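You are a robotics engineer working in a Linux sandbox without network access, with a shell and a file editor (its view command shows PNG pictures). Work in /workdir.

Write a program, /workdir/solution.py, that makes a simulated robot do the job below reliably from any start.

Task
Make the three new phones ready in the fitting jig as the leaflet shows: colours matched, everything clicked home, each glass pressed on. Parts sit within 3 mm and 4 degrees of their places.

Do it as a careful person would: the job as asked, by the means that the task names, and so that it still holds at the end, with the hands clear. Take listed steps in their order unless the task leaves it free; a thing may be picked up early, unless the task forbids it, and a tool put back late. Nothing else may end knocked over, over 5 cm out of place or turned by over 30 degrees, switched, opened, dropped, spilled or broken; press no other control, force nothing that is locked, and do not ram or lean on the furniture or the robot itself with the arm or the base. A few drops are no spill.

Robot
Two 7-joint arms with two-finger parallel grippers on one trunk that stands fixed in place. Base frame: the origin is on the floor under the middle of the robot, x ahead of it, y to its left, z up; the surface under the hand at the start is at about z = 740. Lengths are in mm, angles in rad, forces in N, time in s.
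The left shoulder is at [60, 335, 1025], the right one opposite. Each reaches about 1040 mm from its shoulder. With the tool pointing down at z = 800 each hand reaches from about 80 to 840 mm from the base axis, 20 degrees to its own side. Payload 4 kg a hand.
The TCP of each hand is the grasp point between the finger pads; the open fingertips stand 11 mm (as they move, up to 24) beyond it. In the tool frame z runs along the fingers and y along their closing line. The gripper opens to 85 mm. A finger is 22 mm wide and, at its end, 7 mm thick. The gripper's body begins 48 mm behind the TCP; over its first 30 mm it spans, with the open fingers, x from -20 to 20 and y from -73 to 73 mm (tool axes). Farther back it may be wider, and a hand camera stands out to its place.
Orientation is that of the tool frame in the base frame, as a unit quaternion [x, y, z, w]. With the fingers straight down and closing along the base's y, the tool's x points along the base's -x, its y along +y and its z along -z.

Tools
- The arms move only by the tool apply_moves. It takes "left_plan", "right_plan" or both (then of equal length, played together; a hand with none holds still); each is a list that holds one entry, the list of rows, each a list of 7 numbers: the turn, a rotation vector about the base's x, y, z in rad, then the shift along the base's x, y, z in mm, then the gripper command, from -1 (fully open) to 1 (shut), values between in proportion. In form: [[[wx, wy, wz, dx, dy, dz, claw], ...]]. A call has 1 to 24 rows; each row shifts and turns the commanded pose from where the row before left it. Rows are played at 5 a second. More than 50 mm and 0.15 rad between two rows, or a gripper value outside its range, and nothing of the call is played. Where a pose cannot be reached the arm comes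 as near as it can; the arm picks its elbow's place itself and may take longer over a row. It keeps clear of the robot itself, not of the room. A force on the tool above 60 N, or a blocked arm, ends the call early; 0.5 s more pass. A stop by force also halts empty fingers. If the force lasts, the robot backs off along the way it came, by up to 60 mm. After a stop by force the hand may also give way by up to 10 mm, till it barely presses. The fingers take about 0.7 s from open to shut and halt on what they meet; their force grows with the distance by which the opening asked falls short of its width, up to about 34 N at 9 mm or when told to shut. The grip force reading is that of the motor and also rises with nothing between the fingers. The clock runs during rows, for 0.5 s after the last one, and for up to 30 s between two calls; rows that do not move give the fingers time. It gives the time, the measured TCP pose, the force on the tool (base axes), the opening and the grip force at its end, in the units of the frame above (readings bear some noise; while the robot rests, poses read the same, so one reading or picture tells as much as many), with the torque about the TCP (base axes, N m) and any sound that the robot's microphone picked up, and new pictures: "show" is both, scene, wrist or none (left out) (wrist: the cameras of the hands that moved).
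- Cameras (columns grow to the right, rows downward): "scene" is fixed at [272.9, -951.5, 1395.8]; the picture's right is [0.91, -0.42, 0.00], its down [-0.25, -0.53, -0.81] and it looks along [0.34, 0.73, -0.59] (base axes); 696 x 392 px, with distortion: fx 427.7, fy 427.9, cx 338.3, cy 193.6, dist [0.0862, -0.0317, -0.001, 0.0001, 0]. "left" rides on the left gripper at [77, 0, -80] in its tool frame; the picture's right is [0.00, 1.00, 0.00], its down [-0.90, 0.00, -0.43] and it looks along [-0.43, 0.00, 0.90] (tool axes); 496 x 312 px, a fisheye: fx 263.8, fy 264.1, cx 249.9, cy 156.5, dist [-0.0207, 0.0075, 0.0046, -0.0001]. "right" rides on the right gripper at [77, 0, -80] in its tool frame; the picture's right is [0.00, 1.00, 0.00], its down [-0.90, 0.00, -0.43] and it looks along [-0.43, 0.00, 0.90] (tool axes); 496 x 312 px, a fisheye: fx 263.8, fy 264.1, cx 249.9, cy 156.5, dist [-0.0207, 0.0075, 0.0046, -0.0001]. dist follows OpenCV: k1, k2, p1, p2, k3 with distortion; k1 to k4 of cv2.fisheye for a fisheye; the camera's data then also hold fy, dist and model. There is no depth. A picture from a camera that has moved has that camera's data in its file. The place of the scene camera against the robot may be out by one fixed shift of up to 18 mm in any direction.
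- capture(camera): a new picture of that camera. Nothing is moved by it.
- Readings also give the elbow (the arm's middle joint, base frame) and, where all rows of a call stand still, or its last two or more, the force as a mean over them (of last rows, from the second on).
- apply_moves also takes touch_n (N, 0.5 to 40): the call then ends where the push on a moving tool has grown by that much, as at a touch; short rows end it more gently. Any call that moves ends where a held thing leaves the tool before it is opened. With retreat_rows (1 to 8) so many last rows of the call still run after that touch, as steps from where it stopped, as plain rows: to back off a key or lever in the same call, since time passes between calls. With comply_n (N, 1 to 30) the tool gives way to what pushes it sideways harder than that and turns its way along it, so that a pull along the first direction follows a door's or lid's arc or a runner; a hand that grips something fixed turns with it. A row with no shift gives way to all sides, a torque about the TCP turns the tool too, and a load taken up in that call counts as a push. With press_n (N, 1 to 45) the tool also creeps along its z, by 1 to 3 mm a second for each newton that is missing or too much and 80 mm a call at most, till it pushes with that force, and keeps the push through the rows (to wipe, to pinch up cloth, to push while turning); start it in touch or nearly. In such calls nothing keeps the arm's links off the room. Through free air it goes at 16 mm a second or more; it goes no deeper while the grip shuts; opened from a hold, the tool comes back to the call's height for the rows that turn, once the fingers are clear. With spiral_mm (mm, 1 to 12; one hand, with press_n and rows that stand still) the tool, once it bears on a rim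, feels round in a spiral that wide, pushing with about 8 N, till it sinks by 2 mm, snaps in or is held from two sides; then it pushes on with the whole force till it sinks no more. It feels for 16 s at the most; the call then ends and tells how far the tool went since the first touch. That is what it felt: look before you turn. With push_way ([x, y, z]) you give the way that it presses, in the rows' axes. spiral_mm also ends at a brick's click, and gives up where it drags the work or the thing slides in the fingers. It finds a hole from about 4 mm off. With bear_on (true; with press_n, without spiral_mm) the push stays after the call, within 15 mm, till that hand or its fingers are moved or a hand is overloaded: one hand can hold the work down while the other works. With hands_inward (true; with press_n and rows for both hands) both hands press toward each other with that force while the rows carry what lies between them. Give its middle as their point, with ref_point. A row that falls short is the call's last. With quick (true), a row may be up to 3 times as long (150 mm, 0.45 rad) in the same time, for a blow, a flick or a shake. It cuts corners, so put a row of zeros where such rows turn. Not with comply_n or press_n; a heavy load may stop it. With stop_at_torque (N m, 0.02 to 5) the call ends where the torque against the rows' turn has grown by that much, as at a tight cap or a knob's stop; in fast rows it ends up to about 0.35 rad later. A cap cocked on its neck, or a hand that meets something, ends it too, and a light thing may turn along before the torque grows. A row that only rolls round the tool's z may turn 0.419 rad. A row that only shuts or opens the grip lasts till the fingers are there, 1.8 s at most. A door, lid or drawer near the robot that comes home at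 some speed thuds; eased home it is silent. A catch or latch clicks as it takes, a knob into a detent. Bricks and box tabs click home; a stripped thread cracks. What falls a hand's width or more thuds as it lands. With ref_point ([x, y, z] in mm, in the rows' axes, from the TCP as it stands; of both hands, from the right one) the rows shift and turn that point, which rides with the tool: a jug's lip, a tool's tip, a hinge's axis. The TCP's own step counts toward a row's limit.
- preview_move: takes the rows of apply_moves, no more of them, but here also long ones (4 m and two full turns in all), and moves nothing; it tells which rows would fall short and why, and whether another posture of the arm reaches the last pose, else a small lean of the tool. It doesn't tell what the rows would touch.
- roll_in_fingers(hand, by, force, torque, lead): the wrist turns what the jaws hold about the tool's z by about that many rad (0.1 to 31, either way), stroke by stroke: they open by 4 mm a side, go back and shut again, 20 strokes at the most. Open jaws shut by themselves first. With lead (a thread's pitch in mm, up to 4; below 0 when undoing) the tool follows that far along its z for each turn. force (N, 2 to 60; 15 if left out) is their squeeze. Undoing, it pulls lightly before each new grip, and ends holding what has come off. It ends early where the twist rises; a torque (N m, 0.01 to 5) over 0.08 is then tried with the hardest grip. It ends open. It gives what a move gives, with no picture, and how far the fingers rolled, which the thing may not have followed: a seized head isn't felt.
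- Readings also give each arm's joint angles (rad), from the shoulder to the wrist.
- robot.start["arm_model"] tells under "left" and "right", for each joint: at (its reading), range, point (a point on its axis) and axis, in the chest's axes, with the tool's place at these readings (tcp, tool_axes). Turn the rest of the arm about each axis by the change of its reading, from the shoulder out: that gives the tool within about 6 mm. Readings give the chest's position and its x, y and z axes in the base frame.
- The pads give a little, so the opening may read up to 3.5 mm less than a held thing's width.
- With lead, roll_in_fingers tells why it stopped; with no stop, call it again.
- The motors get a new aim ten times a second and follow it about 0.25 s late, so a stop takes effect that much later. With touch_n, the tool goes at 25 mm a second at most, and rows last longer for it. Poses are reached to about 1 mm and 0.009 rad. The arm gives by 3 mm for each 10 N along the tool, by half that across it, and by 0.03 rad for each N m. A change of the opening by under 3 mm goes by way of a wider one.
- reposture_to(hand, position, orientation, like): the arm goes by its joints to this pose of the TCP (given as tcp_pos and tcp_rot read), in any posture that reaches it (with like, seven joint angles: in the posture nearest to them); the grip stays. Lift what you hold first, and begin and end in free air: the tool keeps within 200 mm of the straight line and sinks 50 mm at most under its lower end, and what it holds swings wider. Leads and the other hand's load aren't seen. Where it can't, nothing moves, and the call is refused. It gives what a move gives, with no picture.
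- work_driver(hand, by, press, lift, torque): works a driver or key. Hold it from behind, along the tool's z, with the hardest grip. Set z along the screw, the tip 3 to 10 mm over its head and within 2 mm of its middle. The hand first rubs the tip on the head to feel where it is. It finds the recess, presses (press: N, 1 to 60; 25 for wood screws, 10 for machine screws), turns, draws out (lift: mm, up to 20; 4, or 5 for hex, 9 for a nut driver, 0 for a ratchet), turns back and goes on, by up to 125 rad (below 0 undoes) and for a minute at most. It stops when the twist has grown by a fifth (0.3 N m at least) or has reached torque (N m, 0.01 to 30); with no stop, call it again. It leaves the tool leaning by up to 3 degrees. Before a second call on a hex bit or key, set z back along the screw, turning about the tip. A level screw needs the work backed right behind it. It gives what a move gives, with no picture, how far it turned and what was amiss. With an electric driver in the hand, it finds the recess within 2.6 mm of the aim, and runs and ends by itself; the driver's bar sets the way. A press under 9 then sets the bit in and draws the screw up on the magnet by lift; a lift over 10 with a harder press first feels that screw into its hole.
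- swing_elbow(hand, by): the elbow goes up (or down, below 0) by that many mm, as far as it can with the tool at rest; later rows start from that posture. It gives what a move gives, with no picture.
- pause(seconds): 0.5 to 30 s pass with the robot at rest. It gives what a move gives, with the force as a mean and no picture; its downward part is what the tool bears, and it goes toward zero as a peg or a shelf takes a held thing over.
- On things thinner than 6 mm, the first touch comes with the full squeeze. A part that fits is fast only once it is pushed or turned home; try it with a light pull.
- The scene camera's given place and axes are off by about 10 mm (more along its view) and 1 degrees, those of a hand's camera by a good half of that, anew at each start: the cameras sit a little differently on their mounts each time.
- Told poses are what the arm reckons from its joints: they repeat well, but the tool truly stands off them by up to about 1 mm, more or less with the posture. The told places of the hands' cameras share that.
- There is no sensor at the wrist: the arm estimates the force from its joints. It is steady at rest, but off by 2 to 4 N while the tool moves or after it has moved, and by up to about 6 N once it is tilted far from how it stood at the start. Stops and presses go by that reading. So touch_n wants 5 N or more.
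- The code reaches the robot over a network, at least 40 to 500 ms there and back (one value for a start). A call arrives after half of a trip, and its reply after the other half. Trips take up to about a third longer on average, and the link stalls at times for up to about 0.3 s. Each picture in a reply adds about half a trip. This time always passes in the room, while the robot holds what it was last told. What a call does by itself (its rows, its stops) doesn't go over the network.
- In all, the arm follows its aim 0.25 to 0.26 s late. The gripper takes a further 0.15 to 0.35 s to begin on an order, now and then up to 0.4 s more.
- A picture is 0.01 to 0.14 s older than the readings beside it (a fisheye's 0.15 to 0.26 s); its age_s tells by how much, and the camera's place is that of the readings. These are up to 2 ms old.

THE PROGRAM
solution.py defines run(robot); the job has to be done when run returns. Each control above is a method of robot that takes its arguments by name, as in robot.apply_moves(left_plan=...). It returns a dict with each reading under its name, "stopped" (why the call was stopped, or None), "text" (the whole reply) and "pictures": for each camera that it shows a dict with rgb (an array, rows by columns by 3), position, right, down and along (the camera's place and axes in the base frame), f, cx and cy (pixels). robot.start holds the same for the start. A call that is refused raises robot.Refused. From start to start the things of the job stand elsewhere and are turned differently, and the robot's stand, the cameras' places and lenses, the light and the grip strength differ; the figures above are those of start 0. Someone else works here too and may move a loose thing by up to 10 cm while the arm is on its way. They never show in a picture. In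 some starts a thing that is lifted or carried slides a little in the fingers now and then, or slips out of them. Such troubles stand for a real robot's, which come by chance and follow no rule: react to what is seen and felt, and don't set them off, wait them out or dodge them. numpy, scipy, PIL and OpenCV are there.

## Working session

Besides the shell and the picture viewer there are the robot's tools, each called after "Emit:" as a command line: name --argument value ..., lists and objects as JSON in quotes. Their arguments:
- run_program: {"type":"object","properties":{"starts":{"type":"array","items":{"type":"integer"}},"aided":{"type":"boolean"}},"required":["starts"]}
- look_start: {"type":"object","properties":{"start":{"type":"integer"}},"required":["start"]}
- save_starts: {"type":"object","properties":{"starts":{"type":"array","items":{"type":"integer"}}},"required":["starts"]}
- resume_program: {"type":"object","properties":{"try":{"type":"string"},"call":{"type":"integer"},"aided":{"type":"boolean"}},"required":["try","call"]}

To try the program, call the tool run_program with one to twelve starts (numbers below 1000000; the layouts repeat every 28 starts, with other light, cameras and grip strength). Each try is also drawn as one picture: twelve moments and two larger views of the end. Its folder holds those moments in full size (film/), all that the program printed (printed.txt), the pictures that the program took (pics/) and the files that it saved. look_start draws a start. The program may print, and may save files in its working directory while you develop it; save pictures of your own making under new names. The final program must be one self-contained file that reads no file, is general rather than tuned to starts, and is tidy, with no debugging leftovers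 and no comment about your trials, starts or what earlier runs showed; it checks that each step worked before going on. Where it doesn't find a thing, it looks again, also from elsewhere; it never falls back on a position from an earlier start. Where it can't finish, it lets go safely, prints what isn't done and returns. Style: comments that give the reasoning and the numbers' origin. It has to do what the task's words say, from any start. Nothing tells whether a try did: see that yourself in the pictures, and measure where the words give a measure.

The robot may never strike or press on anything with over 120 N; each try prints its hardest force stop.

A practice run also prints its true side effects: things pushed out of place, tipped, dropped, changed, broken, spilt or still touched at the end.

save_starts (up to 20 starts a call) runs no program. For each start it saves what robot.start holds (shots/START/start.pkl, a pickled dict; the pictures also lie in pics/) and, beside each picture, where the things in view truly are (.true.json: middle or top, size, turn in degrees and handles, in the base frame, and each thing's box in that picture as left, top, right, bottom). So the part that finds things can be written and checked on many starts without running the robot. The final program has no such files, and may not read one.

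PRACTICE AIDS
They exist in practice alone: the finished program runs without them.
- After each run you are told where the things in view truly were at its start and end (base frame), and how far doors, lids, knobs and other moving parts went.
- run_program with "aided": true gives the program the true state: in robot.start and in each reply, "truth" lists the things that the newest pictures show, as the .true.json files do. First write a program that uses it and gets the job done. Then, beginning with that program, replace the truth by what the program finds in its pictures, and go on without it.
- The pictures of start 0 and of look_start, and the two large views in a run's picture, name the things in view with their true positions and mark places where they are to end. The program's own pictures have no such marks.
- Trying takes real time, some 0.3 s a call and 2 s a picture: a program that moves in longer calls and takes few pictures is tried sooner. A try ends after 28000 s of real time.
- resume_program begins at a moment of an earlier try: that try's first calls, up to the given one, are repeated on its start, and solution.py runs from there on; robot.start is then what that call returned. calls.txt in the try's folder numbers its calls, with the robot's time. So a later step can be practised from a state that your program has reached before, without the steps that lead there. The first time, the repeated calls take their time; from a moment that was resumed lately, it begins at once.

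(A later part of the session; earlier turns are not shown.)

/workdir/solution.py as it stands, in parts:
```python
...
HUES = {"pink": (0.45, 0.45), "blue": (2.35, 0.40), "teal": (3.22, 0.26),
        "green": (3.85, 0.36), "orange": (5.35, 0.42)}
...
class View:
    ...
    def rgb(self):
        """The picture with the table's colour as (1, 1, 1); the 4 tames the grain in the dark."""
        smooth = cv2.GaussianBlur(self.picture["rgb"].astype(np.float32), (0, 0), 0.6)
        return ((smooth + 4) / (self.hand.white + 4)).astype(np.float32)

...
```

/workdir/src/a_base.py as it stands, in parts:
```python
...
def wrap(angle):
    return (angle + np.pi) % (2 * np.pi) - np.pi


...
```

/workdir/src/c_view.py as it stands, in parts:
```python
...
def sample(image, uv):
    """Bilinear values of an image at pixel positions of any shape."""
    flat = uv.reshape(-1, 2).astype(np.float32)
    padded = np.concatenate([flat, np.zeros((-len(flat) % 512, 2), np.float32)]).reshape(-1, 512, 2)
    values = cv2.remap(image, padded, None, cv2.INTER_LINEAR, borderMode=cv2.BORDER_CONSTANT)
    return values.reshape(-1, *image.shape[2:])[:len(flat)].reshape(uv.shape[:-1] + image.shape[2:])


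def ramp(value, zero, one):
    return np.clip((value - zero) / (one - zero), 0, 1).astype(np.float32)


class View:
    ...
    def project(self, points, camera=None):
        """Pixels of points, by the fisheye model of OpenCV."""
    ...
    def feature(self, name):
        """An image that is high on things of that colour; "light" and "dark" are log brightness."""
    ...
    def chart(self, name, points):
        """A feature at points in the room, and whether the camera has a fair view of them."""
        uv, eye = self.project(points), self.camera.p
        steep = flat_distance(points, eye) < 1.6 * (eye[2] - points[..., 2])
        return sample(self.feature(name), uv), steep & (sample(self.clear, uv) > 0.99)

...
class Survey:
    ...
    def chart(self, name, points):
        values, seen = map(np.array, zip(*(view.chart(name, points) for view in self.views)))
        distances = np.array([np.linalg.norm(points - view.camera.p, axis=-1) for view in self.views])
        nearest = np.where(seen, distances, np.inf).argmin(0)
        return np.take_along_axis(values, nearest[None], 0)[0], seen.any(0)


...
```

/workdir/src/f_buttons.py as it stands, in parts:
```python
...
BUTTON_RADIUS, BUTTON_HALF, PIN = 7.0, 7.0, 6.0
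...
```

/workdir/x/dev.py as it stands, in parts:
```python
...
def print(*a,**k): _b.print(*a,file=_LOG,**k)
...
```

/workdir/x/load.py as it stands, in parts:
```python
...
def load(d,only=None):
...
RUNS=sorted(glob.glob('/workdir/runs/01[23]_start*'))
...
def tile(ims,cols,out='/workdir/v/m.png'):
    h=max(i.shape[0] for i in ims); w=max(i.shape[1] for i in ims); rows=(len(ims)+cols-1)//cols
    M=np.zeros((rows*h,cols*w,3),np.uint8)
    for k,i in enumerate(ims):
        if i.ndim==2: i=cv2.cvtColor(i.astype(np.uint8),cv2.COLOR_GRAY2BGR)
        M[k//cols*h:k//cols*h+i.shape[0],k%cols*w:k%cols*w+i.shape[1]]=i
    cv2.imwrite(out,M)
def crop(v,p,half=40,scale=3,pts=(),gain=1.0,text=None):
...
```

```bash
cd /workdir && cat src/e_parts.py src/f_buttons.py
```

```text
# ---------------------------------------------------------------- the flat parts

LYING = (6, 6, 8, 80, 80, 100)         # how far a rough pose may be off: mm and mrad
STEP = 2.0                             # mm between the points of a chart that is searched


def rounded_distance(points, length, width, radius):
    """The distance of points from a rounded rectangle's outline, below 0 inside it."""
    q = abs(points[..., :2]) - [length / 2 - radius, width / 2 - radius]
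    return np.linalg.norm(np.maximum(q, 0), axis=-1) + np.minimum(q.max(-1), 0) - radius


def mean_at(view, feature, pose, points):
    """The feature's mean over those of a thing's points that the picture shows, or nan."""
    value, seen = view.chart(feature, pose.place(points))
    return value[seen].mean() if seen.any() else np.nan


class Part:
    """A flat part. Its frame lies in the middle of its underside, x along its length.

    size: length, width, height, corner radius. rests: how high its underside is likely to lie
    over the table. seat: the same over the jig's top, once it is home.
    """
    two_ways = False                   # whether it fits turned end for end

    def pattern(self, distance):
        """Where the feature is high and where low, by the distance from the outline."""
        return (distance > -14) & (distance < -1.5), (distance > 1.5) & (distance < 6)

    def spot(self, source, centre, reach):
        """Rough poses, the likeliest first, from matching the pattern at every 7.5 degrees."""
        grid = level_grid([*centre[:2], TABLE + self.rests + self.size[2]], *np.add(reach, 76), STEP)
        value, seen = source.chart(self.feature, grid)
        seen = seen.astype(np.float32)
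        best, best_yaw = np.zeros(seen.shape), np.zeros(seen.shape)
        patch = level_grid([0, 0, 0], 76, 76, STEP)
        for yaw in np.arange(24) * np.pi / 24 - np.pi / 2:
            distance = rounded_distance(patch @ turn(Z * yaw), *self.size[:2], self.size[3])
            score = 0
            for zone, sign in zip(self.pattern(distance), (1, -1)):
                kernel = (zone / zone.sum()).astype(np.float32)
                cover, total = (cv2.filter2D(image, -1, kernel, borderType=cv2.BORDER_CONSTANT)
                                for image in (seen, value * seen))
                score = score + np.where(cover > 0.7, sign * total / np.maximum(cover, 0.7), -9)
            best_yaw[score > best] = yaw
            best = np.maximum(best, score)
        poses = []
        while best.max() > self.least and len(poses) < 6:
            at = np.unravel_index(best.argmax(), best.shape)
            poses.append(Pose.level(*grid[at][:2], TABLE + self.rests, best_yaw[at]))
            best[flat_distance(grid, grid[at]) < 45] = 0
        return poses

    def settle(self, rough, views):
        """The exact pose near a rough one, or None if no such part is there."""
        pose, share = fit_edges(self, rough, views, LYING)
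        if share < 0.5 or not TABLE - 6 < pose.p[2] < TABLE + 45:
            return None
        return self.facing(pose, views)

    def facing(self, pose, views):
        """The pose, turned so that x points to the part's far end; None if it bears no mark."""
        if self.two_ways:
            return pose
        marks = np.nan_to_num([[self.mark(view, way) for view in views] for way in (pose, pose.reversed())])
        ahead, behind = marks.max(1)
        return None if abs(ahead - behind) < 0.25 else pose if ahead > behind else pose.reversed()


class Case(Part):
    """A tray with a gap in each long wall, a camera hole and an eyelet at its far end."""
    size, rests, seat, least = (127.0, 62.0, 7.0, 9.5), 0.0, 0.0, 0.55
    EYELET = np.array([72.5, 12.0, 6.0])

    def __init__(self, colour):
        self.name, self.feature = f"{colour} case", colour

    def edges(self, eye):
        points, normals = rounded_outline(126.3, 61.5, 9.5, 2.5)    # its rim is rounded off
        whole = (abs(points[:, 0]) > 17) & ((abs(points[:, 0]) < 60) | (abs(points[:, 1]) < 4)
                                            | (points[:, 0] * points[:, 1] < 0))
        return [wall_edge(self.feature, points[whole], normals[whole], self.size[2], eye)]

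    def mark(self, view, pose):
        ring = [self.EYELET - Z + 4.5 * heading(a) for a in np.arange(8) * np.pi / 4]
        hole = [(x, -14, 1) for x in range(32, 46, 2)]
        return np.nanmean([mean_at(view, self.feature, pose, ring),
                           1 - mean_at(view, self.feature, pose, hole), 0.0]) * 1.5


class Phone(Part):
    """Its black face ends 0.8 inside the frame; the home bar is at its near end."""
    name, feature = "phone", "dark"
    size, rests, seat, least = (122.0, 57.0, 8.3, 7.5), 11.0, 1.5, 0.5

    def edges(self, eye):
        points, normals = rounded_outline(120.5, 55.3, 7, 2.5)
        return [Edge("dark", points + self.size[2] * Z, normals, least=0.2)]

    def mark(self, view, pose):
        bar = np.array([(-55, y, self.size[2]) for y in range(-5, 6)])
        light = {d: mean_at(view, "light", pose, bar + d * X) for d in (-3.5, -1, 0, 1, 4)}
        return max(light[-1], light[0], light[1]) - max(light[-3.5], light[4])


class Bumper(Part):
    """A white frame, 3.4 wide."""
    name, feature, two_ways = "bumper", "light", True
    size, rests, seat, least = (127.0, 62.0, 5.0, 9.0), 11.0, 7.0, 0.25

    def pattern(self, distance):
        return abs(distance + 2) < 2, (abs(distance + 2) > 4.5) & (abs(distance + 2) < 8)

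    def edges(self, eye):
        points, normals = rounded_outline(126.7, 61.8, 9, 3.0)
        return [wall_edge("light", points, normals, self.size[2], eye, least=0.12),
                wall_edge("light", points - 3.4 * normals, -normals, self.size[2], eye, least=0.12)]


class Glass(Part):
    """Clear but for a pale border; its orange tab is a plate with an upright fin to grip."""
    name, feature, two_ways = "glass", "orange", True
    size, rests, seat = (117.0, 52.0, 19.0, 5.0), 8.0, 9.8

    class Tab:
        @staticmethod
        def edges(eye):
            plate = box_edge("orange", (-15, -8, 0.7), (15, 8, 1.7), eye, 1.5)
            fin = box_edge("orange", (-15, -1, 1.7), (15, 1, 19), eye, 1.5)
            # Where the one stands before the other, orange meets orange and shows no edge.
            behind = eye + (fin.points - eye) * ((eye[2] - 1.7) / (eye[2] - fin.points[:, 2]))[:, None]
            share = eye[1] / (eye[1] - plate.points[:, 1] + 1e-6)
            before = eye + (plate.points - eye) * share[:, None]
            return [plate.only((share > 1) | (abs(before[:, 0]) > 16) | (abs(before[:, 2] - 10) > 10)),
                    fin.only((abs(behind[:, 0]) > 16) | (abs(behind[:, 1]) > 9))]

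    def edges(self, eye):
        points, normals = rounded_outline(115.5, 50, 4.5, 3.5)
        return [*self.Tab.edges(eye), Edge("light", points + 0.7 * Z, normals, line=True, least=0.04)]

    def spot(self, source, centre, reach):
        grid = level_grid([*centre[:2], TABLE + self.rests + 4], *reach, 1.0)
        orange, seen = source.chart("orange", grid)
        _, _, stats, middles = cv2.connectedComponentsWithStats(((orange > 0.5) & seen).astype(np.uint8))
        return [Pose.level(*(grid[0, 0] + [row, column, -4]))
                for area, (column, row) in zip(stats[1:, cv2.CC_STAT_AREA], middles[1:])
                if 200 < area < 2000]  # the plate alone covers 480 square mm

    def settle(self, rough, views):
        # The tab first: the border is faint, and the print on the stand looks much like it.
        starts = [rough.varied([0, 0, 0, 0, 0, 1000 * k * np.pi / 6]) for k in range(6)]
        pose, share = max((fit_edges(self.Tab, start, views, (6, 6, 4, 30, 30, 300), (8, 5, 3, 2))
                           for start in starts), key=lambda fit: fit[1])
        if share < 0.4 or not TABLE - 8 < pose.p[2] < TABLE + 45:
            return None
        return fit_edges(self, pose, views, (2, 2, 3, 50, 50, 40), (6, 4, 3, 2))[0]


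# ---------------------------------------------------------------- the strap buttons
# A button is a cylinder, 14 wide and 14 high, on a pin 6 long; its strap, a loop of 4 mm
# cord, leaves it 10 under the top. Its frame lies in the cylinder's middle, with z toward
# the top and x toward the strap.

BUTTON_RADIUS, BUTTON_HALF, PIN = 7.0, 7.0, 6.0
BEARINGS = 12                          # directions that edges are sorted into


def edge_maps(view):
    """For each direction, how clearly an edge across it runs through each pixel (0 to 1).

    Any change of colour or shade counts, as a button may lie in a case of its own colour.
    """
    log = cv2.GaussianBlur(np.log(view.rgb), (0, 0), 0.7)
    du, dv = (cv2.Sobel(log, -1, *order, ksize=3) / 8 for order in ((1, 0), (0, 1)))
    angles = np.arange(BEARINGS) * np.pi / BEARINGS
    across = np.array([np.linalg.norm(np.cos(a) * du + np.sin(a) * dv, axis=2) for a in angles], np.float32)
    strongest = across.max(0)
    grain = 2.5 * np.median(strongest[view.clear > 0]) + 0.01
    scale = cv2.dilate(strongest, np.ones((3, 3))) + grain
    return np.maximum(across - 0.7 * np.roll(across, BEARINGS // 2, 0), 0) / scale


class ButtonView:
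    """Scores guesses of a button's pose against one picture."""

    def __init__(self, view, colour):
        self.view, self.colour = view, view.feature(colour)
        self.edges = np.concatenate(edge_maps(view))    # stacked, so that one look-up serves all
        self.depth = cv2.distanceTransform((cv2.blur(self.colour, (3, 3)) > 0.3).astype(np.uint8), cv2.DIST_L2, 3)

    def lens(self, centres):
        """Pixels of the centres, pixels per mm round them, and unit vectors to the camera."""
        uv = self.view.project(centres[:, None] + np.vstack([np.zeros(3), np.eye(3)]))
        return uv[:, 0], uv[:, 1:] - uv[:, :1], unit(self.view.camera.p - centres)

    def edge_at(self, uv, tangent):
        bearing = np.round((np.arctan2(tangent[..., 1], tangent[..., 0]) / np.pi + 0.5) * BEARINGS) % BEARINGS
        rows = len(self.colour)
        return sample(self.edges, np.stack([uv[..., 0], uv[..., 1].clip(0, rows - 1) + rows * bearing], -1))

    def blob(self, centres):
        """Whether the picture shows each centre, and how well it is ringed by edges; -1 where
        the colour doesn't fill a disc round it, as on a bare cord."""
        uv, slopes, _ = self.lens(centres)
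        scale = np.linalg.norm(slopes, axis=(1, 2)) / np.sqrt(2)
        angles = np.arange(16) * np.pi / 8
        ring = np.stack([np.cos(angles), np.sin(angles)], 1)
        ringed = np.max([self.edge_at(uv[:, None] + radius * scale[:, None, None] * ring, ring[:, ::-1] * [-1, 1])
                         for radius in (7.0, 8.0, 9.0, 10.0)], 0).mean(1)
        return sample(self.view.clear, uv) > 0.99, np.where(sample(self.depth, uv) > 3.2 * scale, ringed, -1)

    def score(self, centres, axes):
        """How much of each cylinder's outline and rim is seen, less what speaks against it."""
        uv, slopes, to_eye = self.lens(centres)
        facing = (axes * to_eye).sum(1, keepdims=True)
        near = axes * np.where(facing < 0, -1, 1)       # toward the end whose face is seen
        side = unit(np.cross(near, to_eye) + 1e-6)
        front = np.cross(side, near)
        a, s, f = (np.einsum("ni,nij->nj", vector, slopes)[:, None] for vector in (near, side, front))
        uv = uv[:, None]

        def rim(angles, end, radius=BUTTON_RADIUS):
            cos, sin = np.cos(angles)[:, None], np.sin(angles)[:, None]
            return uv + end * a + radius * (cos * f + sin * s), cos * s - sin * f

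        steps = np.linspace(-5, 5, 5)[:, None]
        parts = [rim((np.arange(20) + 0.5) * np.pi / 10, BUTTON_HALF),
                 rim((np.arange(10) - 4.5) * np.pi / 10, -BUTTON_HALF),
                 *((uv + steps * a + way * BUTTON_RADIUS * s, a + 0 * steps) for way in (1, -1))]
        points, tangents = (np.concatenate(column, 1) for column in zip(*parts))
        # Each point counts by the length of edge that it stands for.
        lengths = np.linalg.norm(tangents, axis=2) * np.r_[[np.pi / 10] * 30, [2.5 / BUTTON_RADIUS] * 10] \
            * np.r_[[1.0] * 30, [BUTTON_RADIUS] * 10]
        weights = lengths * (sample(self.view.clear, points) > 0.99)
        outline = (self.edge_at(points, tangents) * weights).sum(1) / np.maximum(weights.sum(1), 0.7 * lengths.sum(1))
        ring = np.arange(8) * np.pi / 4
        inside = np.concatenate([rim(ring, end, 5.0)[0] for end in (5.5, -5.5)], 1)
        foreign = ((1 - sample(self.colour, inside)) * sample(self.view.clear, inside)).mean(1)
        return outline - 0.5 * foreign


def axes_to_try():
    """Directions about 17 degrees apart, from upright to level."""
    return np.array([np.cos(tilt) * Z + np.sin(tilt) * heading(2 * np.pi * k / count)
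                     for tilt, count in zip(np.linspace(0, np.pi / 2, 6), (1, 6, 12, 17, 20, 21))
                     for k in range(count)])


def polish_button(scorers, centre, axis):
    """Climb to the best score in ever smaller steps. Gives score, centre and axis."""
    moves = np.array(list(product((0, -1, 1), repeat=5)), float)
    for step in (1.0, 1.0, 0.6, 0.6, 0.35, 0.35, 0.2):
        first = unit(np.cross(axis, X + 0.3 * Y + 0.1 * Z))
        centres = centre + step * moves[:, :3]
        axes = unit(axis + 0.13 * step * moves[:, 3:] @ np.array([first, np.cross(axis, first)]))
        scores = np.mean([scorer.score(centres, axes) for scorer in scorers], 0)
        centre, axis = centres[scores.argmax()], axes[scores.argmax()]
    return scores.max(), centre, axis


def button_frame(views, colour, centre, axis):
    """Tell the top from the pin's end, and find the side on which the strap leaves."""
    axis = axis * (1 if axis[2] >= 0 else -1)
    frame = Pose(centre, turn(swing(Z, axis)))
    ring = np.array([heading(a) for a in np.arange(24) * np.pi / 12])

    def least(feature, points):
        """What all pictures agree on; in some, the button itself hides a point."""
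        values, seen = map(np.array, zip(*(view.chart(feature, frame.place(points)) for view in views)))
        return np.where(seen.any(0), np.where(seen, values, np.inf).min(0), 0)

    def cord(end):
        along = np.mean([least(colour, radius * ring + 3.5 * end * Z) for radius in (9.5, 11.0, 13.0)], 0)
        return np.convolve(np.tile(along, 3), np.hanning(7) / 3, "same")[24:48]

    def pin(end):
        stem = np.array([end * (BUTTON_HALF + t) * Z for t in (2.0, 3.0, 4.0, 5.0)])
        beside = 4.5 * frame.R.T @ unit(np.cross(axis, Z + 0.01 * X))
        dark = np.array([[view.chart("dark", frame.place(stem + way * beside))[0].mean() for way in (0, 1, -1)]
                         for view in views])
        return np.mean(dark[:, 0] - dark[:, 1:].max(1))

    # A button that isn't lying flat stands on its pin, unless the pin shows on top.
    upside_down = pin(1) > 0.25 if frame.tilt < 1.2 else pin(1) + cord(1).max() > pin(-1) + cord(-1).max()
    strap = frame.R @ ring[cord(1 if upside_down else -1).argmax()]
    axis = -axis if upside_down else axis
    return Pose(centre, np.column_stack([strap, np.cross(axis, strap), axis]))


def find_button(views, colour, near, reach):
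    """The pose of the button of that colour within `reach` of a point, and its score."""
    scorers = [ButtonView(view, colour) for view in views]
    level = level_grid([*near[:2], 0], reach, reach, 1.5).reshape(-1, 3)
    centres = np.concatenate([level + z * Z for z in np.arange(TABLE + 7, TABLE + 42, 2.0)])
    # Cheap tests first: the colour in every picture, then edges all round.
    coloured = [np.where(seen, value > 0.3, -1) for value, seen in (view.chart(colour, centres) for view in views)]
    centres = centres[(np.equal(coloured, 0).sum(0) == 0) & (np.equal(coloured, 1).sum(0) >= 2)]
    if len(centres) == 0:
        return None, 0.0
    seen, ringed = map(np.array, zip(*(scorer.blob(centres) for scorer in scorers)))
    centres = centres[np.argsort(-(ringed * seen).sum(0))[:500]]
    axes = axes_to_try()
    pairs = np.repeat(centres, len(axes), 0), np.tile(axes, (len(centres), 1))
    scores = np.mean([scorer.score(*pairs) for scorer in scorers], 0)
    tries = []
    for _ in range(6):
        best = scores.argmax()
        tries.append(polish_button(scorers, pairs[0][best], pairs[1][best]))
        alike = (np.linalg.norm(pairs[0] - pairs[0][best], axis=1) < 5) & (abs(pairs[1] @ pairs[1][best]) > 0.85)
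        scores[alike] = -9
    score, centre, axis = max(tries, key=lambda found: found[0])
    return button_frame(views, colour, centre, axis), score
```

```bash
cd /workdir && cat build.py x/dev.py x/collect.py x/load.py t7.py t3.py
```

```text
import sys,glob
src=''.join(open(f).read() for f in sorted(glob.glob('/workdir/src/[a-z]_*.py')))
for extra in sys.argv[1:]: src+='\n\n'+open(extra).read()
open('/workdir/solution.py','w').write(src.rstrip('\n')+'\n')
import pickle, time as _t
np.set_printoptions(precision=1,suppress=True,linewidth=170)
import builtins as _b
_LOG=open('log.txt','w',buffering=1)
def print(*a,**k): _b.print(*a,file=_LOG,**k)
TAG=['']; NSHOT=[0]; TRUTH={}
_look=Hand.look
def _dev_look(self):
    r=self.robot.capture(camera=self.side); p=r['pictures'][self.side]
    v=View(p,self); v.truth=r.get('truth'); v.n=NSHOT[0]
    import sys as _s
    f=_s._getframe(1); names=[]
    while f and len(names)<4: names.append(f.f_code.co_name); f=f.f_back
    pickle.dump(dict(pic=p,side=self.side,truth=v.truth,tag=TAG[0],by=names,reading={k:x for k,x in self.reading.items() if k not in('pictures','text','arm_model')},
        mount=self.mount,white=self.white,jig=None if self.jig is None else (self.jig.p,self.jig.R)),open(f'p{NSHOT[0]:03d}.pkl','wb'))
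    NSHOT[0]+=1
    return v
Hand.look=_dev_look
_play=Hand.play
_STD=('time','tcp_pos','tcp_rot','wrist_force','mean force','torque','gripper_width','grasp_force','joint angles','elbow','joints allow','chest ')
NCALL=[0]
def _dev_play(self,rows,**o):
    s=_play(self,rows,**o)
    ex=[x[:200] for x in self.reading['text'].split('\n') if x and not any(k in x.split(':')[0] for k in _STD)]
    ex=[('TOUCH' if 'force on the tool changed' in e and 'touch_n' in o else e) for e in ex]
    if ex: print('      >>',self.side[0],'t',self.reading['time'],self.pose.p,ex)
    return s
Hand.play=_dev_play
def st(h,tag=''):
    e=h.aim.inverse()@h.pose
    print(tag,h.side[0],'t',h.reading['time'],h.pose.p,'err',h.pose.p-h.aim.p,Rotation.from_matrix(e.R).as_rotvec()*1000,'F',h.reading[h.side+'_wrist_force'],'w',h.width,'g',h.reading[h.side+'_grasp_force'],'q',np.round(h.reading[h.side+'_joint angles'],1),'yaw %.2f'%h.yaw)
SURVEY={'left':[(440,430),(440,200),(720,430),(720,200),(740,0)],'right':[(440,-470),(440,-240),(440,-20),(720,-500),(720,-260)]}
def run(robot):
    L,R=Hand(robot,'left'),Hand(robot,'right')
    T={}
    def note(v):
        for t in v.truth or []: T[(t['name'],tuple(t['centre']))]=t
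    def safe(f,*a):
        try: f(*a); return True
        except Setback as e: print('SETBACK',e); return False
    L.park()
    for h,o in ((R,L),(L,R)):
        o.park(); TAG[0]='cal'; calibrate(h); print(h.side,'mount',h.mount,'jig',h.jig.p,h.jig.yaw*1000,'white',h.white); st(h)
        h.leaflet=Pose.level(h.jig.p[0]+195,h.jig.p[1],TABLE)
        TAG[0]='survey'
        for x,y in SURVEY[h.side]:
            safe(h.travel,h.view_pose(np.array([x,y,TABLE]),280),900); note(h.look()); st(h,f'sv {x} {y}')
    for h,o in ((L,R),(R,L)):
        o.park(); seen={}
        for (n,c),t in sorted(T.items(),key=lambda k:-abs(k[0][1][1])):
            c=np.array(c)
            if (c[1]>0)!=(h.sign>0) or n=='hand strap': continue
            if n=='strap button':
                for k,(back,aside) in enumerate(((0.35,0.45),(0.35,-0.45),(0.0,0.0),(0.55,0))):
                    TAG[0]=('button',tuple(c),k)
                    safe(h.travel,h.view_pose(np.array([c[0],c[1],TABLE+10]),145,back,aside),800); h.look()
                continue
            if n not in('compact case','compact phone','front bumper','screen glass'): continue
            seen[n]=seen.get(n,0)+1
            if seen[n]>(3 if n=='screen glass' else 2 if n=='compact case' else 1): continue
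            yaw=wrap(2*np.radians(t['yaw']+90))/2
            for k,up in enumerate((100,35)):
                best=None
                for lean in (0,0.1,0.2,0.3):
                    for fl in (0,np.pi):
                        p=Pose(np.array([c[0],c[1],t['foot_top_z'][0]+18+up]),tool_axes(yaw+fl,lean*heading(h.bearing(c)-np.pi/2)))
                        if best is None and h.reaches(p.raised(-up)) and abs(h.wound_yaw(p))<3.9: best=p
                if best is None: print('no pose',n,c); break
                TAG[0]=(n,tuple(c),k)
                if not safe(h.travel,h.drawn_in(best),860 if k==0 else 0): st(h,n)
                h.look()
    print('end',robot.pause(seconds=0.5)['time'])
    p=h.robot.preview_move(right_plan=[[[0,0,0,500,0,0,-1],[0,0,2.0,-500,0,0,-1]]]); print(p['text'],p.keys())
import glob,pickle,os,sys,time
exec(''.join(open(f).read() for f in sorted(glob.glob('/workdir/src/[a-z]_*.py'))))
np.set_printoptions(precision=1,suppress=True,linewidth=170)
class _R: pass
def load(d,only=None):
    D=[pickle.load(open(f,'rb')) for f in sorted(glob.glob(d+'/p[0-9]*.pkl'))]
    H={};V=[]
    for n,x in enumerate(D):
        s=x['side']
        if s not in H:
            r=_R(); r.start=x['reading']; h=H[s]=Hand(r,s)
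            last=[y for y in D if y['side']==s][-1]
            h.mount,h.white=last['mount'],last['white']; h.jig=last['jig'] and Pose(*last['jig'])
            if h.jig: h.leaflet=Pose.level(h.jig.p[0]+195,h.jig.p[1],TABLE)
        H[s].reading=x['reading']; v=View(x['pic'],H[s]); v.tag=x['tag']; v.truth=x['truth'] or []; v.by=x['by']; v.n=n; v.time=x['reading']['time']; V.append(v)
    return H,V
RUNS=sorted(glob.glob('/workdir/runs/01[23]_start*'))
def bgr(v,gain=1.0): return np.clip(v.picture['rgb'][:,:,::-1]*(gain*140/v.hand.white[::-1]),0,255).astype(np.uint8).copy()
def tile(ims,cols,out='/workdir/v/m.png'):
    h=max(i.shape[0] for i in ims); w=max(i.shape[1] for i in ims); rows=(len(ims)+cols-1)//cols
    M=np.zeros((rows*h,cols*w,3),np.uint8)
    for k,i in enumerate(ims):
        if i.ndim==2: i=cv2.cvtColor(i.astype(np.uint8),cv2.COLOR_GRAY2BGR)
        M[k//cols*h:k//cols*h+i.shape[0],k%cols*w:k%cols*w+i.shape[1]]=i
    cv2.imwrite(out,M)
def crop(v,p,half=40,scale=3,pts=(),gain=1.0,text=None):
    c=v.project(np.array(p,float)); im=bgr(v,gain)
    M=np.array([[-scale,0,scale*(half+c[0])],[0,-scale,scale*(half+c[1])]],float)
    n=int(2*half*scale); o=cv2.warpAffine(im,M,(n,n),flags=cv2.INTER_CUBIC)
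    for P,col in pts:
        uv=P if P.shape[-1]==2 else v.project(P)
        for u in uv@M[:,:2].T+M[:,2]: cv2.circle(o,(int(u[0]*8),int(u[1]*8)),6,col,-1,cv2.LINE_AA,3)
    if text: cv2.putText(o,text,(2,12),0,0.42,(0,255,255),1)
    return o
def mosaic(V,step=1.5,z=745):
    G=level_grid([590,-60,z],310,640,step); best=np.full(G.shape[:2],1e9); out=np.zeros(G.shape,np.uint8)
    for v in V:
        uv=v.project(G); d=np.linalg.norm(G-v.camera.p,axis=-1); d[sample(v.clear,uv)<0.99]=1e9
        m=d<best; out[m]=sample(bgr(v),uv)[m]; best=np.minimum(best,d)
    return out[::-1,::-1].copy()
exec(open('x/load.py').read())
ims=[]
def bpts(P):
    a=np.arange(24)*np.pi/12; r=np.stack([np.cos(a),np.sin(a),0*a],1)*7
    return [(P.place(r+7*Z),(0,255,255)),(P.place(r[::2]-7*Z),(0,0,255)),(P.place([[0,0,-13],[0,0,-10]]),(255,255,255)),(P.place([[9,0,-3],[11,0,-3],[13,0,-3]]),(0,0,0))]
for d in RUNS:
    H,V=load(d)
    for i,v in enumerate(V):
        if isinstance(v.tag,tuple) and v.tag[0]=='button' and v.tag[2]==0:
            c=np.array(v.tag[1]); t=min([t for t in v.truth if t['name']=='strap button'],key=lambda t:np.linalg.norm(np.array(t['centre'])-c))
            W=[V[i],V[i+1],V[i+2] if V[i+2].chart('pink',c[None]-10*X)[1][0] else V[i+3]]
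            col=max(COLOURS,key=lambda k:min(w.chart(k,c[None]+[0,0,2])[0][0] for w in W))
            t0=time.time(); P,s=find_button(W,col,c,60); t1=time.time()-t0
            others=[round(find_button(W,k,c,60)[1],2) for k in COLOURS if k!=col] if len(sys.argv)>1 else ''
            e=P.place([0,0,-3])-t['centre']; 
            sy=np.degrees(wrap(P.yaw-np.radians(t['yaw']+90)))
            print(d[-2:],v.n,col,'s %.2f'%s,e,'tilt',t['tilt'],'%.0f'%np.degrees(P.tilt),'strap %.0f'%sy,'%.1fs'%t1,others)
            ims.append(crop(v,t['centre'],30,2.3,bpts(P),text=f"{d[-2:]}/{v.n} {s:.2f}"))
tile(ims,11)
exec(open('x/load.py').read())
KIND={'compact phone':[Phone()],'front bumper':[Bumper()],'screen glass':[Glass()],'compact case':[Case(c) for c in COLOURS]}
def tpose(t):
    P=Pose.level(*t['centre'][:2],t['centre'][2],np.radians(t['yaw']+90))
    return P
def err(n,p,t,part):
    c=p.place([7.5 if 'case' in n else 0,0,part.size[2]/2]); dy=wrap(p.yaw-np.radians(t['yaw']+90))
    if part.two_ways: dy=wrap(2*dy)/2
    return np.r_[c-t['centre'],np.degrees(dy),np.degrees(p.tilt)-t['tilt']]
if __name__=='__main__':
  E={}
  for d in RUNS:
    H,V=load(d)
    for i,v in enumerate(V):
      if isinstance(v.tag,tuple) and v.tag[0]!='button' and v.tag[2]==0:
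        n,c,_=v.tag; c=np.array(c); w=V[i+1]
        t=min([t for t in v.truth if t['name']==n],key=lambda t:np.linalg.norm(np.array(t['centre'])-c))
        t2=min([t for t in w.truth if t['name']==n],key=lambda t:np.linalg.norm(np.array(t['centre'])-c))
        t0=time.time(); res=[]
        for part in KIND[n]:
            res+=[(part,p) for p in (part.settle(r,[v]) for r in part.spot(v,c,(110,110))) if p is not None]
        if not res: print(d[-2:],v.n,n,'NONE'); continue
        part,p=min(res,key=lambda r:flat_distance(r[1].p,t['centre']))
        e=err(n,p,t,part); q=part.settle(p,[v,w]); e2=err(n,q,t2,part) if q else np.full(5,np.nan)
        sh=fit_edges(part,q or p,[v,w],LYING,(2,))[1]
        E.setdefault(n,[]).append(np.r_[e,e2,sh,time.time()-t0])
        if not(abs(e2[:3]).max()<1.7 and abs(e2[3:]).max()<2 and abs(e[:3]).max()<3 and sh>0.6): print(d[-2:],v.n,n,t['tilt'],e,e2,round(sh,2),'moved' if t['centre']!=t2['centre'] else '')
  np.set_printoptions(precision=2)
  for n,e in E.items(): print(n,len(e),'\n',np.nanmedian(e,0),'\n',1.48*np.nanmedian(abs(e-np.nanmedian(e,0)),0))
```

```bash
cd /workdir && (timeout 500 python3 t3.py > /tmp/t3.out 2>&1 &) ; cat > t8.py <<'E'
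exec(open('x/load.py').read())
H,V=load(RUNS[0])
ims=[]
for i in range(46,50):
    v=V[i]; c=np.array(v.tag[1]); ims.append(crop(v,c,50,3))
    print(v.tag,[ (k,v.chart(k,c[None]+[0,0,2])[0]) for k in HUES])
    f=v.feature('green')*255
    cc=v.project(c); M=np.array([[-3,0,3*(50+cc[0])],[0,-3,3*(50+cc[1])]],float); ims.append(cv2.warpAffine(f,M,(300,300)))
tile(ims,4)
print([t for t in V[46].truth if 'strap' in t['name']])
E
python3 t8.py; sleep 45; cat /tmp/t3.out
```

```text
('button', (np.float64(483.0), np.float64(-226.0), np.float64(755.0)), 0) [('pink', array([0.], dtype=float32)), ('blue', array([0.], dtype=float32)), ('teal', array([0.8], dtype=float32)), ('green', array([0.], dtype=float32)), ('orange', array([0.], dtype=float32))]
('button', (np.float64(483.0), np.float64(-226.0), np.float64(755.0)), 1) [('pink', array([0.], dtype=float32)), ('blue', array([0.], dtype=float32)), ('teal', array([0.], dtype=float32)), ('green', array([1.], dtype=float32)), ('orange', array([0.], dtype=float32))]
('button', (np.float64(483.0), np.float64(-226.0), np.float64(755.0)), 2) [('pink', array([0.], dtype=float32)), ('blue', array([0.], dtype=float32)), ('teal', array([0.1], dtype=float32)), ('green', array([0.9], dtype=float32)), ('orange', array([0.], dtype=float32))]
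('button', (np.float64(483.0), np.float64(-226.0), np.float64(755.0)), 3) [('pink', array([0.], dtype=float32)), ('blue', array([0.], dtype=float32)), ('teal', array([0.], dtype=float32)), ('green', array([1.], dtype=float32)), ('orange', array([0.], dtype=float32))]
[{'name': 'strap button', 'centre': [594.0, 189.0, 749.0], 'size': [14.0, 14.0, 20.0], 'yaw': -43.0, 'tilt': 53, 'foot_top_z': [736.0, 762.0]}, {'name': 'strap button', 'centre': [579.0, -292.0, 747.0], 'size': [14.0, 14.0, 20.0], 'yaw': 164.0, 'tilt': 53, 'foot_top_z': [735.0, 760.0]}, {'name': 'strap button', 'centre': [483.0, -226.0, 755.0], 'size': [14.0, 14.0, 20.0], 'yaw': -146.0, 'tilt': 9, 'foot_top_z': [744.0, 767.0]}, {'name': 'hand strap', 'centre': [525.0, -216.0, 755.0], 'corners': [[483.0, -232.0, 757.0], [491.0, -238.0, 757.0], [562.0, -208.0, 754.0], [551.0, -187.0, 754.0]], 'top_z': 758.0}]
```

View /workdir/v/m.png

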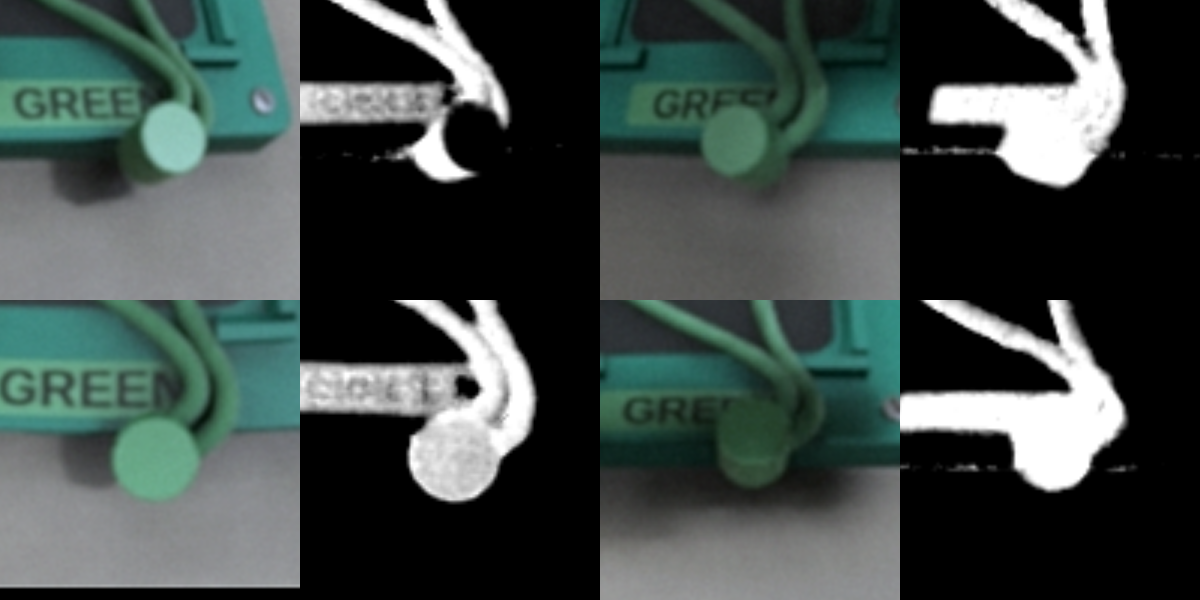

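```bash
cd /workdir && python3 - <<'E'
import re
s=open('src/f_buttons.py').read()
s=s.replace('''        self.view, self.colour = view, view.feature(colour)
''','''        # Glare can wash a button's top out and shift its hue toward that of the light.
        saturation, hue = view.chroma
        washed = (ramp(view.rgb.max(2), 0.9, 1.1) * ramp(saturation, 0.08, 0.16)
                  * ramp(abs(wrap(hue - HUES[colour][0])), 0.9, 0.7))
        self.view, self.colour = view, np.maximum(view.feature(colour), washed)
''')
s=s.replace('''        lengths = np.linalg.norm(tangents, axis=2) * np.r_[[np.pi / 10] * 30, [2.5 / BUTTON_RADIUS] * 10] \\
            * np.r_[[1.0] * 30, [BUTTON_RADIUS] * 10]
''','''        lengths = np.linalg.norm(tangents, axis=2) * np.r_[[BUTTON_RADIUS * np.pi / 10] * 30, [2.5] * 10]
''')
s=s.replace('''    coloured = [np.where(seen, value > 0.3, -1) for value, seen in (view.chart(colour, centres) for view in views)]
    centres = centres[(np.equal(coloured, 0).sum(0) == 0) & (np.equal(coloured, 1).sum(0) >= 2)]
''','''    pixels = [view.project(centres) for view in views]
    seen = np.array([sample(view.clear, uv) > 0.99 for view, uv in zip(views, pixels)])
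    coloured = np.array([sample(scorer.colour, uv) > 0.3 for scorer, uv in zip(scorers, pixels)])
    centres = centres[(coloured | ~seen).all(0) & (seen.sum(0) >= 2)]
''')
open('src/f_buttons.py','w').write(s)
s=open('t7.py').read()
s=s.replace("min(w.chart(k,c[None]+[0,0,2])[0][0] for w in W)","sum(w.chart(k,c[None]+[0,0,2])[0][0] for w in V[i:i+4])")
s=s.replace("            e=P.place","            if P is None: print(d[-2:],v.n,col,'NONE'); continue\n            e=P.place")
open('t7.py','w').write(s)
E
cat /tmp/t3.out; timeout 550 python3 t7.py 1
```

```text
28 38 screen glass 0 [-1.5 -1.6  0.9  0.2  5.6] [-1.1 -1.3  0.7 -0.4  2.7] 0.58 
28 40 screen glass 0 [-0.7 -1.6  0.6 -0.3  5. ] [-0.5 -1.3  1.2 -0.4  2.7] 0.61 
29 24 compact case 0 [ 1.7 -0.5  1.2  0.4  1.9] [ 1.7 -0.5  1.2  0.3  1.3] 0.99 
29 28 compact case 0 [ 1.2  0.3 -1.3 -0.3  1.5] [ 66.2 -40.7  -1.2  17.8   2.1] 0.51 moved
29 36 front bumper 0 [ 0.8 -0.6 -0.1  0.1  0.9] [ 0.6 -0.2  0.4  0.2  5. ] 0.84 
29 38 screen glass 0 [ 0.3 -0.8  0.2 -0.7  4.6] [-0.3 -0.8 -0.4 -0.2  2.3] 0.66 
29 40 screen glass 0 [-0.4 -0.3  0.5 -0.3  3.6] [-0.2 -0.8 -0.5 -0.5  2.9] 0.72 
31 26 compact phone 0 [-4.8  1.4 15.7 -0.8  9. ] [-3.6  1.5 10.3 -1.4  6.3] 0.6 
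32 38 screen glass 0 [-0.7  0.5  0.5  0.   3.5] [-0.7  0.5  0.7  0.1  2.6] 0.8 
32 40 screen glass 0 [-1.   0.2  0.6  0.2  3.2] [-0.9  0.3  0.7  0.2  2.4] 0.83 
34 24 compact case 0 [-1.7 -1.1  0.6  0.1  1.2] [nan nan nan nan nan] 0.49 moved
34 38 screen glass 0 [-0.9  1.   2.7 -0.4  4.6] [-0.5  1.   0.7 -0.3  2.8] 0.74 
34 40 screen glass 0 [-0.9  0.8  0.9 -0.4  4.5] [-0.6  0.9  0.9 -0.3  3. ] 0.77 
36 24 compact case 0 [ 0.6 -0.   1.3 -0.2  2.8] [ 0.7  0.1  1.5 -0.1  2.9] 0.98 
36 38 screen glass 5 [ 0.3 -1.1 -2.2  0.3 -0.1] [ 0.6 -0.6 -3.1  0.6 -0.5] 0.63 
36 40 front bumper 0 [ 0.4  0.  -0.4  0.5  3.5] [ 0.2 -0.  -0.4  0.4  2.5] 0.86 
38 38 screen glass 0 [0.4 0.7 0.8 0.3 3.8] [0.6 0.7 0.7 0.3 2.6] 0.8 
38 40 screen glass 0 [-0.5  0.4  0.7  0.4  4.1] [-0.2  0.4  0.6  0.3  2.6] 0.8 
43 24 compact case 0 [ 0.2 -0.5  0.7  0.2  1.2] [-0.1 -0.5  1.1  0.1  3.7] 0.9 
45 46 screen glass 0 [-1.3 -0.9  1.   0.5  4.5] [-0.9 -0.8  0.7  0.6  3.1] 0.75 
45 48 screen glass 0 [-1.3 -0.7  1.1  0.5  4.3] [-0.7 -0.5  1.1  0.4  2.9] 0.81 
46 46 screen glass 0 [ 0.  -0.5  0.1 -0.6  4.8] [ 0.  -0.5  0.8 -0.1  2.7] 0.64 
47 38 screen glass 11 [ 0.8 -0.2 -1.9 -0.2 -2.1] [ 0.9 -0.4 -1.2 -0.2 -0.8] 0.55 
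47 42 screen glass 0 [ 0.1 -0.2  0.9 -0.7  4.4] [-0.  -0.  -0.1 -0.6  2.8] 0.82 
compact case 22 
 [ 0.62 -0.04 -1.39  0.08  0.96  0.59 -0.11  0.29  0.2   1.05  0.96  1.01] 
 [0.64 0.58 1.4  0.41 0.57 0.69 0.55 1.41 0.4  0.74 0.04 0.18]
compact phone 11 
 [ 0.32  0.33 -0.32  0.25  0.37  0.19  0.03  0.    0.17  0.42  0.98  0.54] 
 [0.81 0.84 0.42 0.5  0.26 0.73 0.46 0.31 0.5  0.34 0.02 0.13]
screen glass 33 
 [-0.23 -0.28  0.2   0.    1.03 -0.32 -0.13  0.05 -0.07  0.88  0.74  0.63] 
 [0.81 0.94 1.09 0.49 3.21 0.61 0.71 0.82 0.45 2.06 0.09 0.16]
front bumper 11 
 [-0.35 -0.21 -0.38  0.14  1.06 -0.37 -0.24 -0.37  0.2   0.43  0.86  0.62] 
 [0.63 0.51 0.39 0.33 1.01 0.83 0.43 0.19 0.27 0.3  0.01 0.07]
28 30 pink s 0.44 [ 0.3 -0.5 -0.4] tilt 53 54 strap 17 2.1s [0.0, np.float64(0.26)]
28 42 blue s 0.43 [-0.4 -1.6  0.3] tilt 53 48 strap 8 1.9s [0.0, np.float64(0.09)]
28 46 green s 0.49 [-1.1 -0.8  0.2] tilt 9 4 strap 86 1.9s [0.0, np.float64(-0.09)]
29 30 green s 0.48 [0.3 1.5 0.2] tilt 10 5 strap 9 1.7s [np.float64(0.26), 0.0]
29 42 pink s 0.54 [ 0.5 -1.   0.3] tilt 7 8 strap 1 1.5s [0.0, 0.0]
29 46 blue s 0.42 [ 0.3 -0.8  0. ] tilt 53 60 strap 32 1.6s [np.float64(0.07), 0.0]
31 30 blue s 0.51 [-0.7  1.   0.1] tilt 90 85 strap -91 1.7s [np.float64(0.23), 0.0]
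31 34 pink s 0.56 [ 0.2 -0.1  1.3] tilt 2 4 strap -1 1.9s [0.0, 0.0]
31 46 green s 0.45 [-0.2 -0.2  1.2] tilt 16 15 strap -109 1.8s [np.float64(-0.04), np.float64(-0.17)]
32 30 pink s 0.53 [-1.6  0.2 -0.2] tilt 5 3 strap -4 2.0s [0.0, np.float64(-0.08)]
32 42 blue s 0.49 [-0.7  0.3 -0.3] tilt 52 49 strap -3 1.6s [0.0, np.float64(0.2)]
32 46 green s 0.47 [-1.   0.2  0.1] tilt 1 3 strap -12 1.5s [0.0, 0.0]
34 30 green s 0.44 [-0.9  0.2  0.2] tilt 1 2 strap 9 1.4s [np.float64(0.17), 0.0]
34 42 pink s 0.48 [-1.1  0.2  1.1] tilt 53 48 strap 26 1.5s [np.float64(0.4), 0.0]
34 46 blue s 0.53 [-0.1  0.5  0.5] tilt 12 15 strap 8 1.6s [np.float64(0.42), 0.0]
36 30 green s 0.49 [ 0.3 -0.1  0.2] tilt 0 3 strap -9 1.6s [0.0, 0.0]
36 34 pink s 0.44 [1.2 0.5 1.1] tilt 8 9 strap 2 1.5s [0.0, np.float64(0.04)]
36 46 blue s 0.48 [-1.   0.7  0.7] tilt 53 48 strap -18 1.6s [np.float64(0.13), 0.0]
38 30 green s 0.49 [ 0.6  0.9 -0.5] tilt 52 49 strap 13 1.6s [np.float64(0.31), 0.0]
38 42 pink s 0.50 [ 1.  -0.6 -0.7] tilt 1 4 strap -9 1.6s [np.float64(-0.01), 0.0]
38 46 blue s 0.53 [-0.2  0.5  0.7] tilt 17 18 strap -6 1.8s [0.0, np.float64(0.17)]
43 26 green s 0.46 [0.1 0.1 0.4] tilt 1 3 strap 5 1.6s [0.0, np.float64(0.39)]
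43 34 pink s 0.50 [-0.1  0.4 -0.1] tilt 5 3 strap 4 1.6s [0.0, np.float64(0.21)]
43 46 blue s 0.54 [-0.2 -0.7  2.6] tilt 6 11 strap -4 1.9s [0.0, 0.0]
45 30 blue s 0.43 [-1.1 -1.1  0.9] tilt 52 56 strap 26 1.8s [np.float64(0.31), np.float64(0.51)]
45 34 pink s 0.55 [ 0.6 -0.7  0.4] tilt 0 3 strap 1 2.5s [np.float64(0.25), np.float64(0.25)]
45 38 green s 0.46 [-0.5 -0.1 -0.3] tilt 17 13 strap 5 2.4s [np.float64(0.5), np.float64(0.43)]
46 30 green s 0.35 [ 0.9 56.8 -2.7] tilt 90 107 strap -115 1.8s [np.float64(0.34), 0.0]
46 34 pink s 0.43 [-0.3 -0.3  0.1] tilt 52 49 strap 38 2.0s [np.float64(-0.06), np.float64(0.22)]
46 38 blue s 0.40 [-0.1 -0.4 -0.1] tilt 90 83 strap -102 1.8s [0.0, 0.0]
47 30 pink s 0.51 [ 0.3 -0.5  0.2] tilt 51 47 strap -1 1.7s [0.0, np.float64(0.38)]
47 34 green s 0.54 [-0.6 -0.1  0.4] tilt 2 3 strap 2 1.9s [np.float64(0.34), 0.0]
47 46 blue s 0.60 [ 0.1 -0.2  0.5] tilt 12 13 strap 8 2.0s [0.0, 0.0]
```

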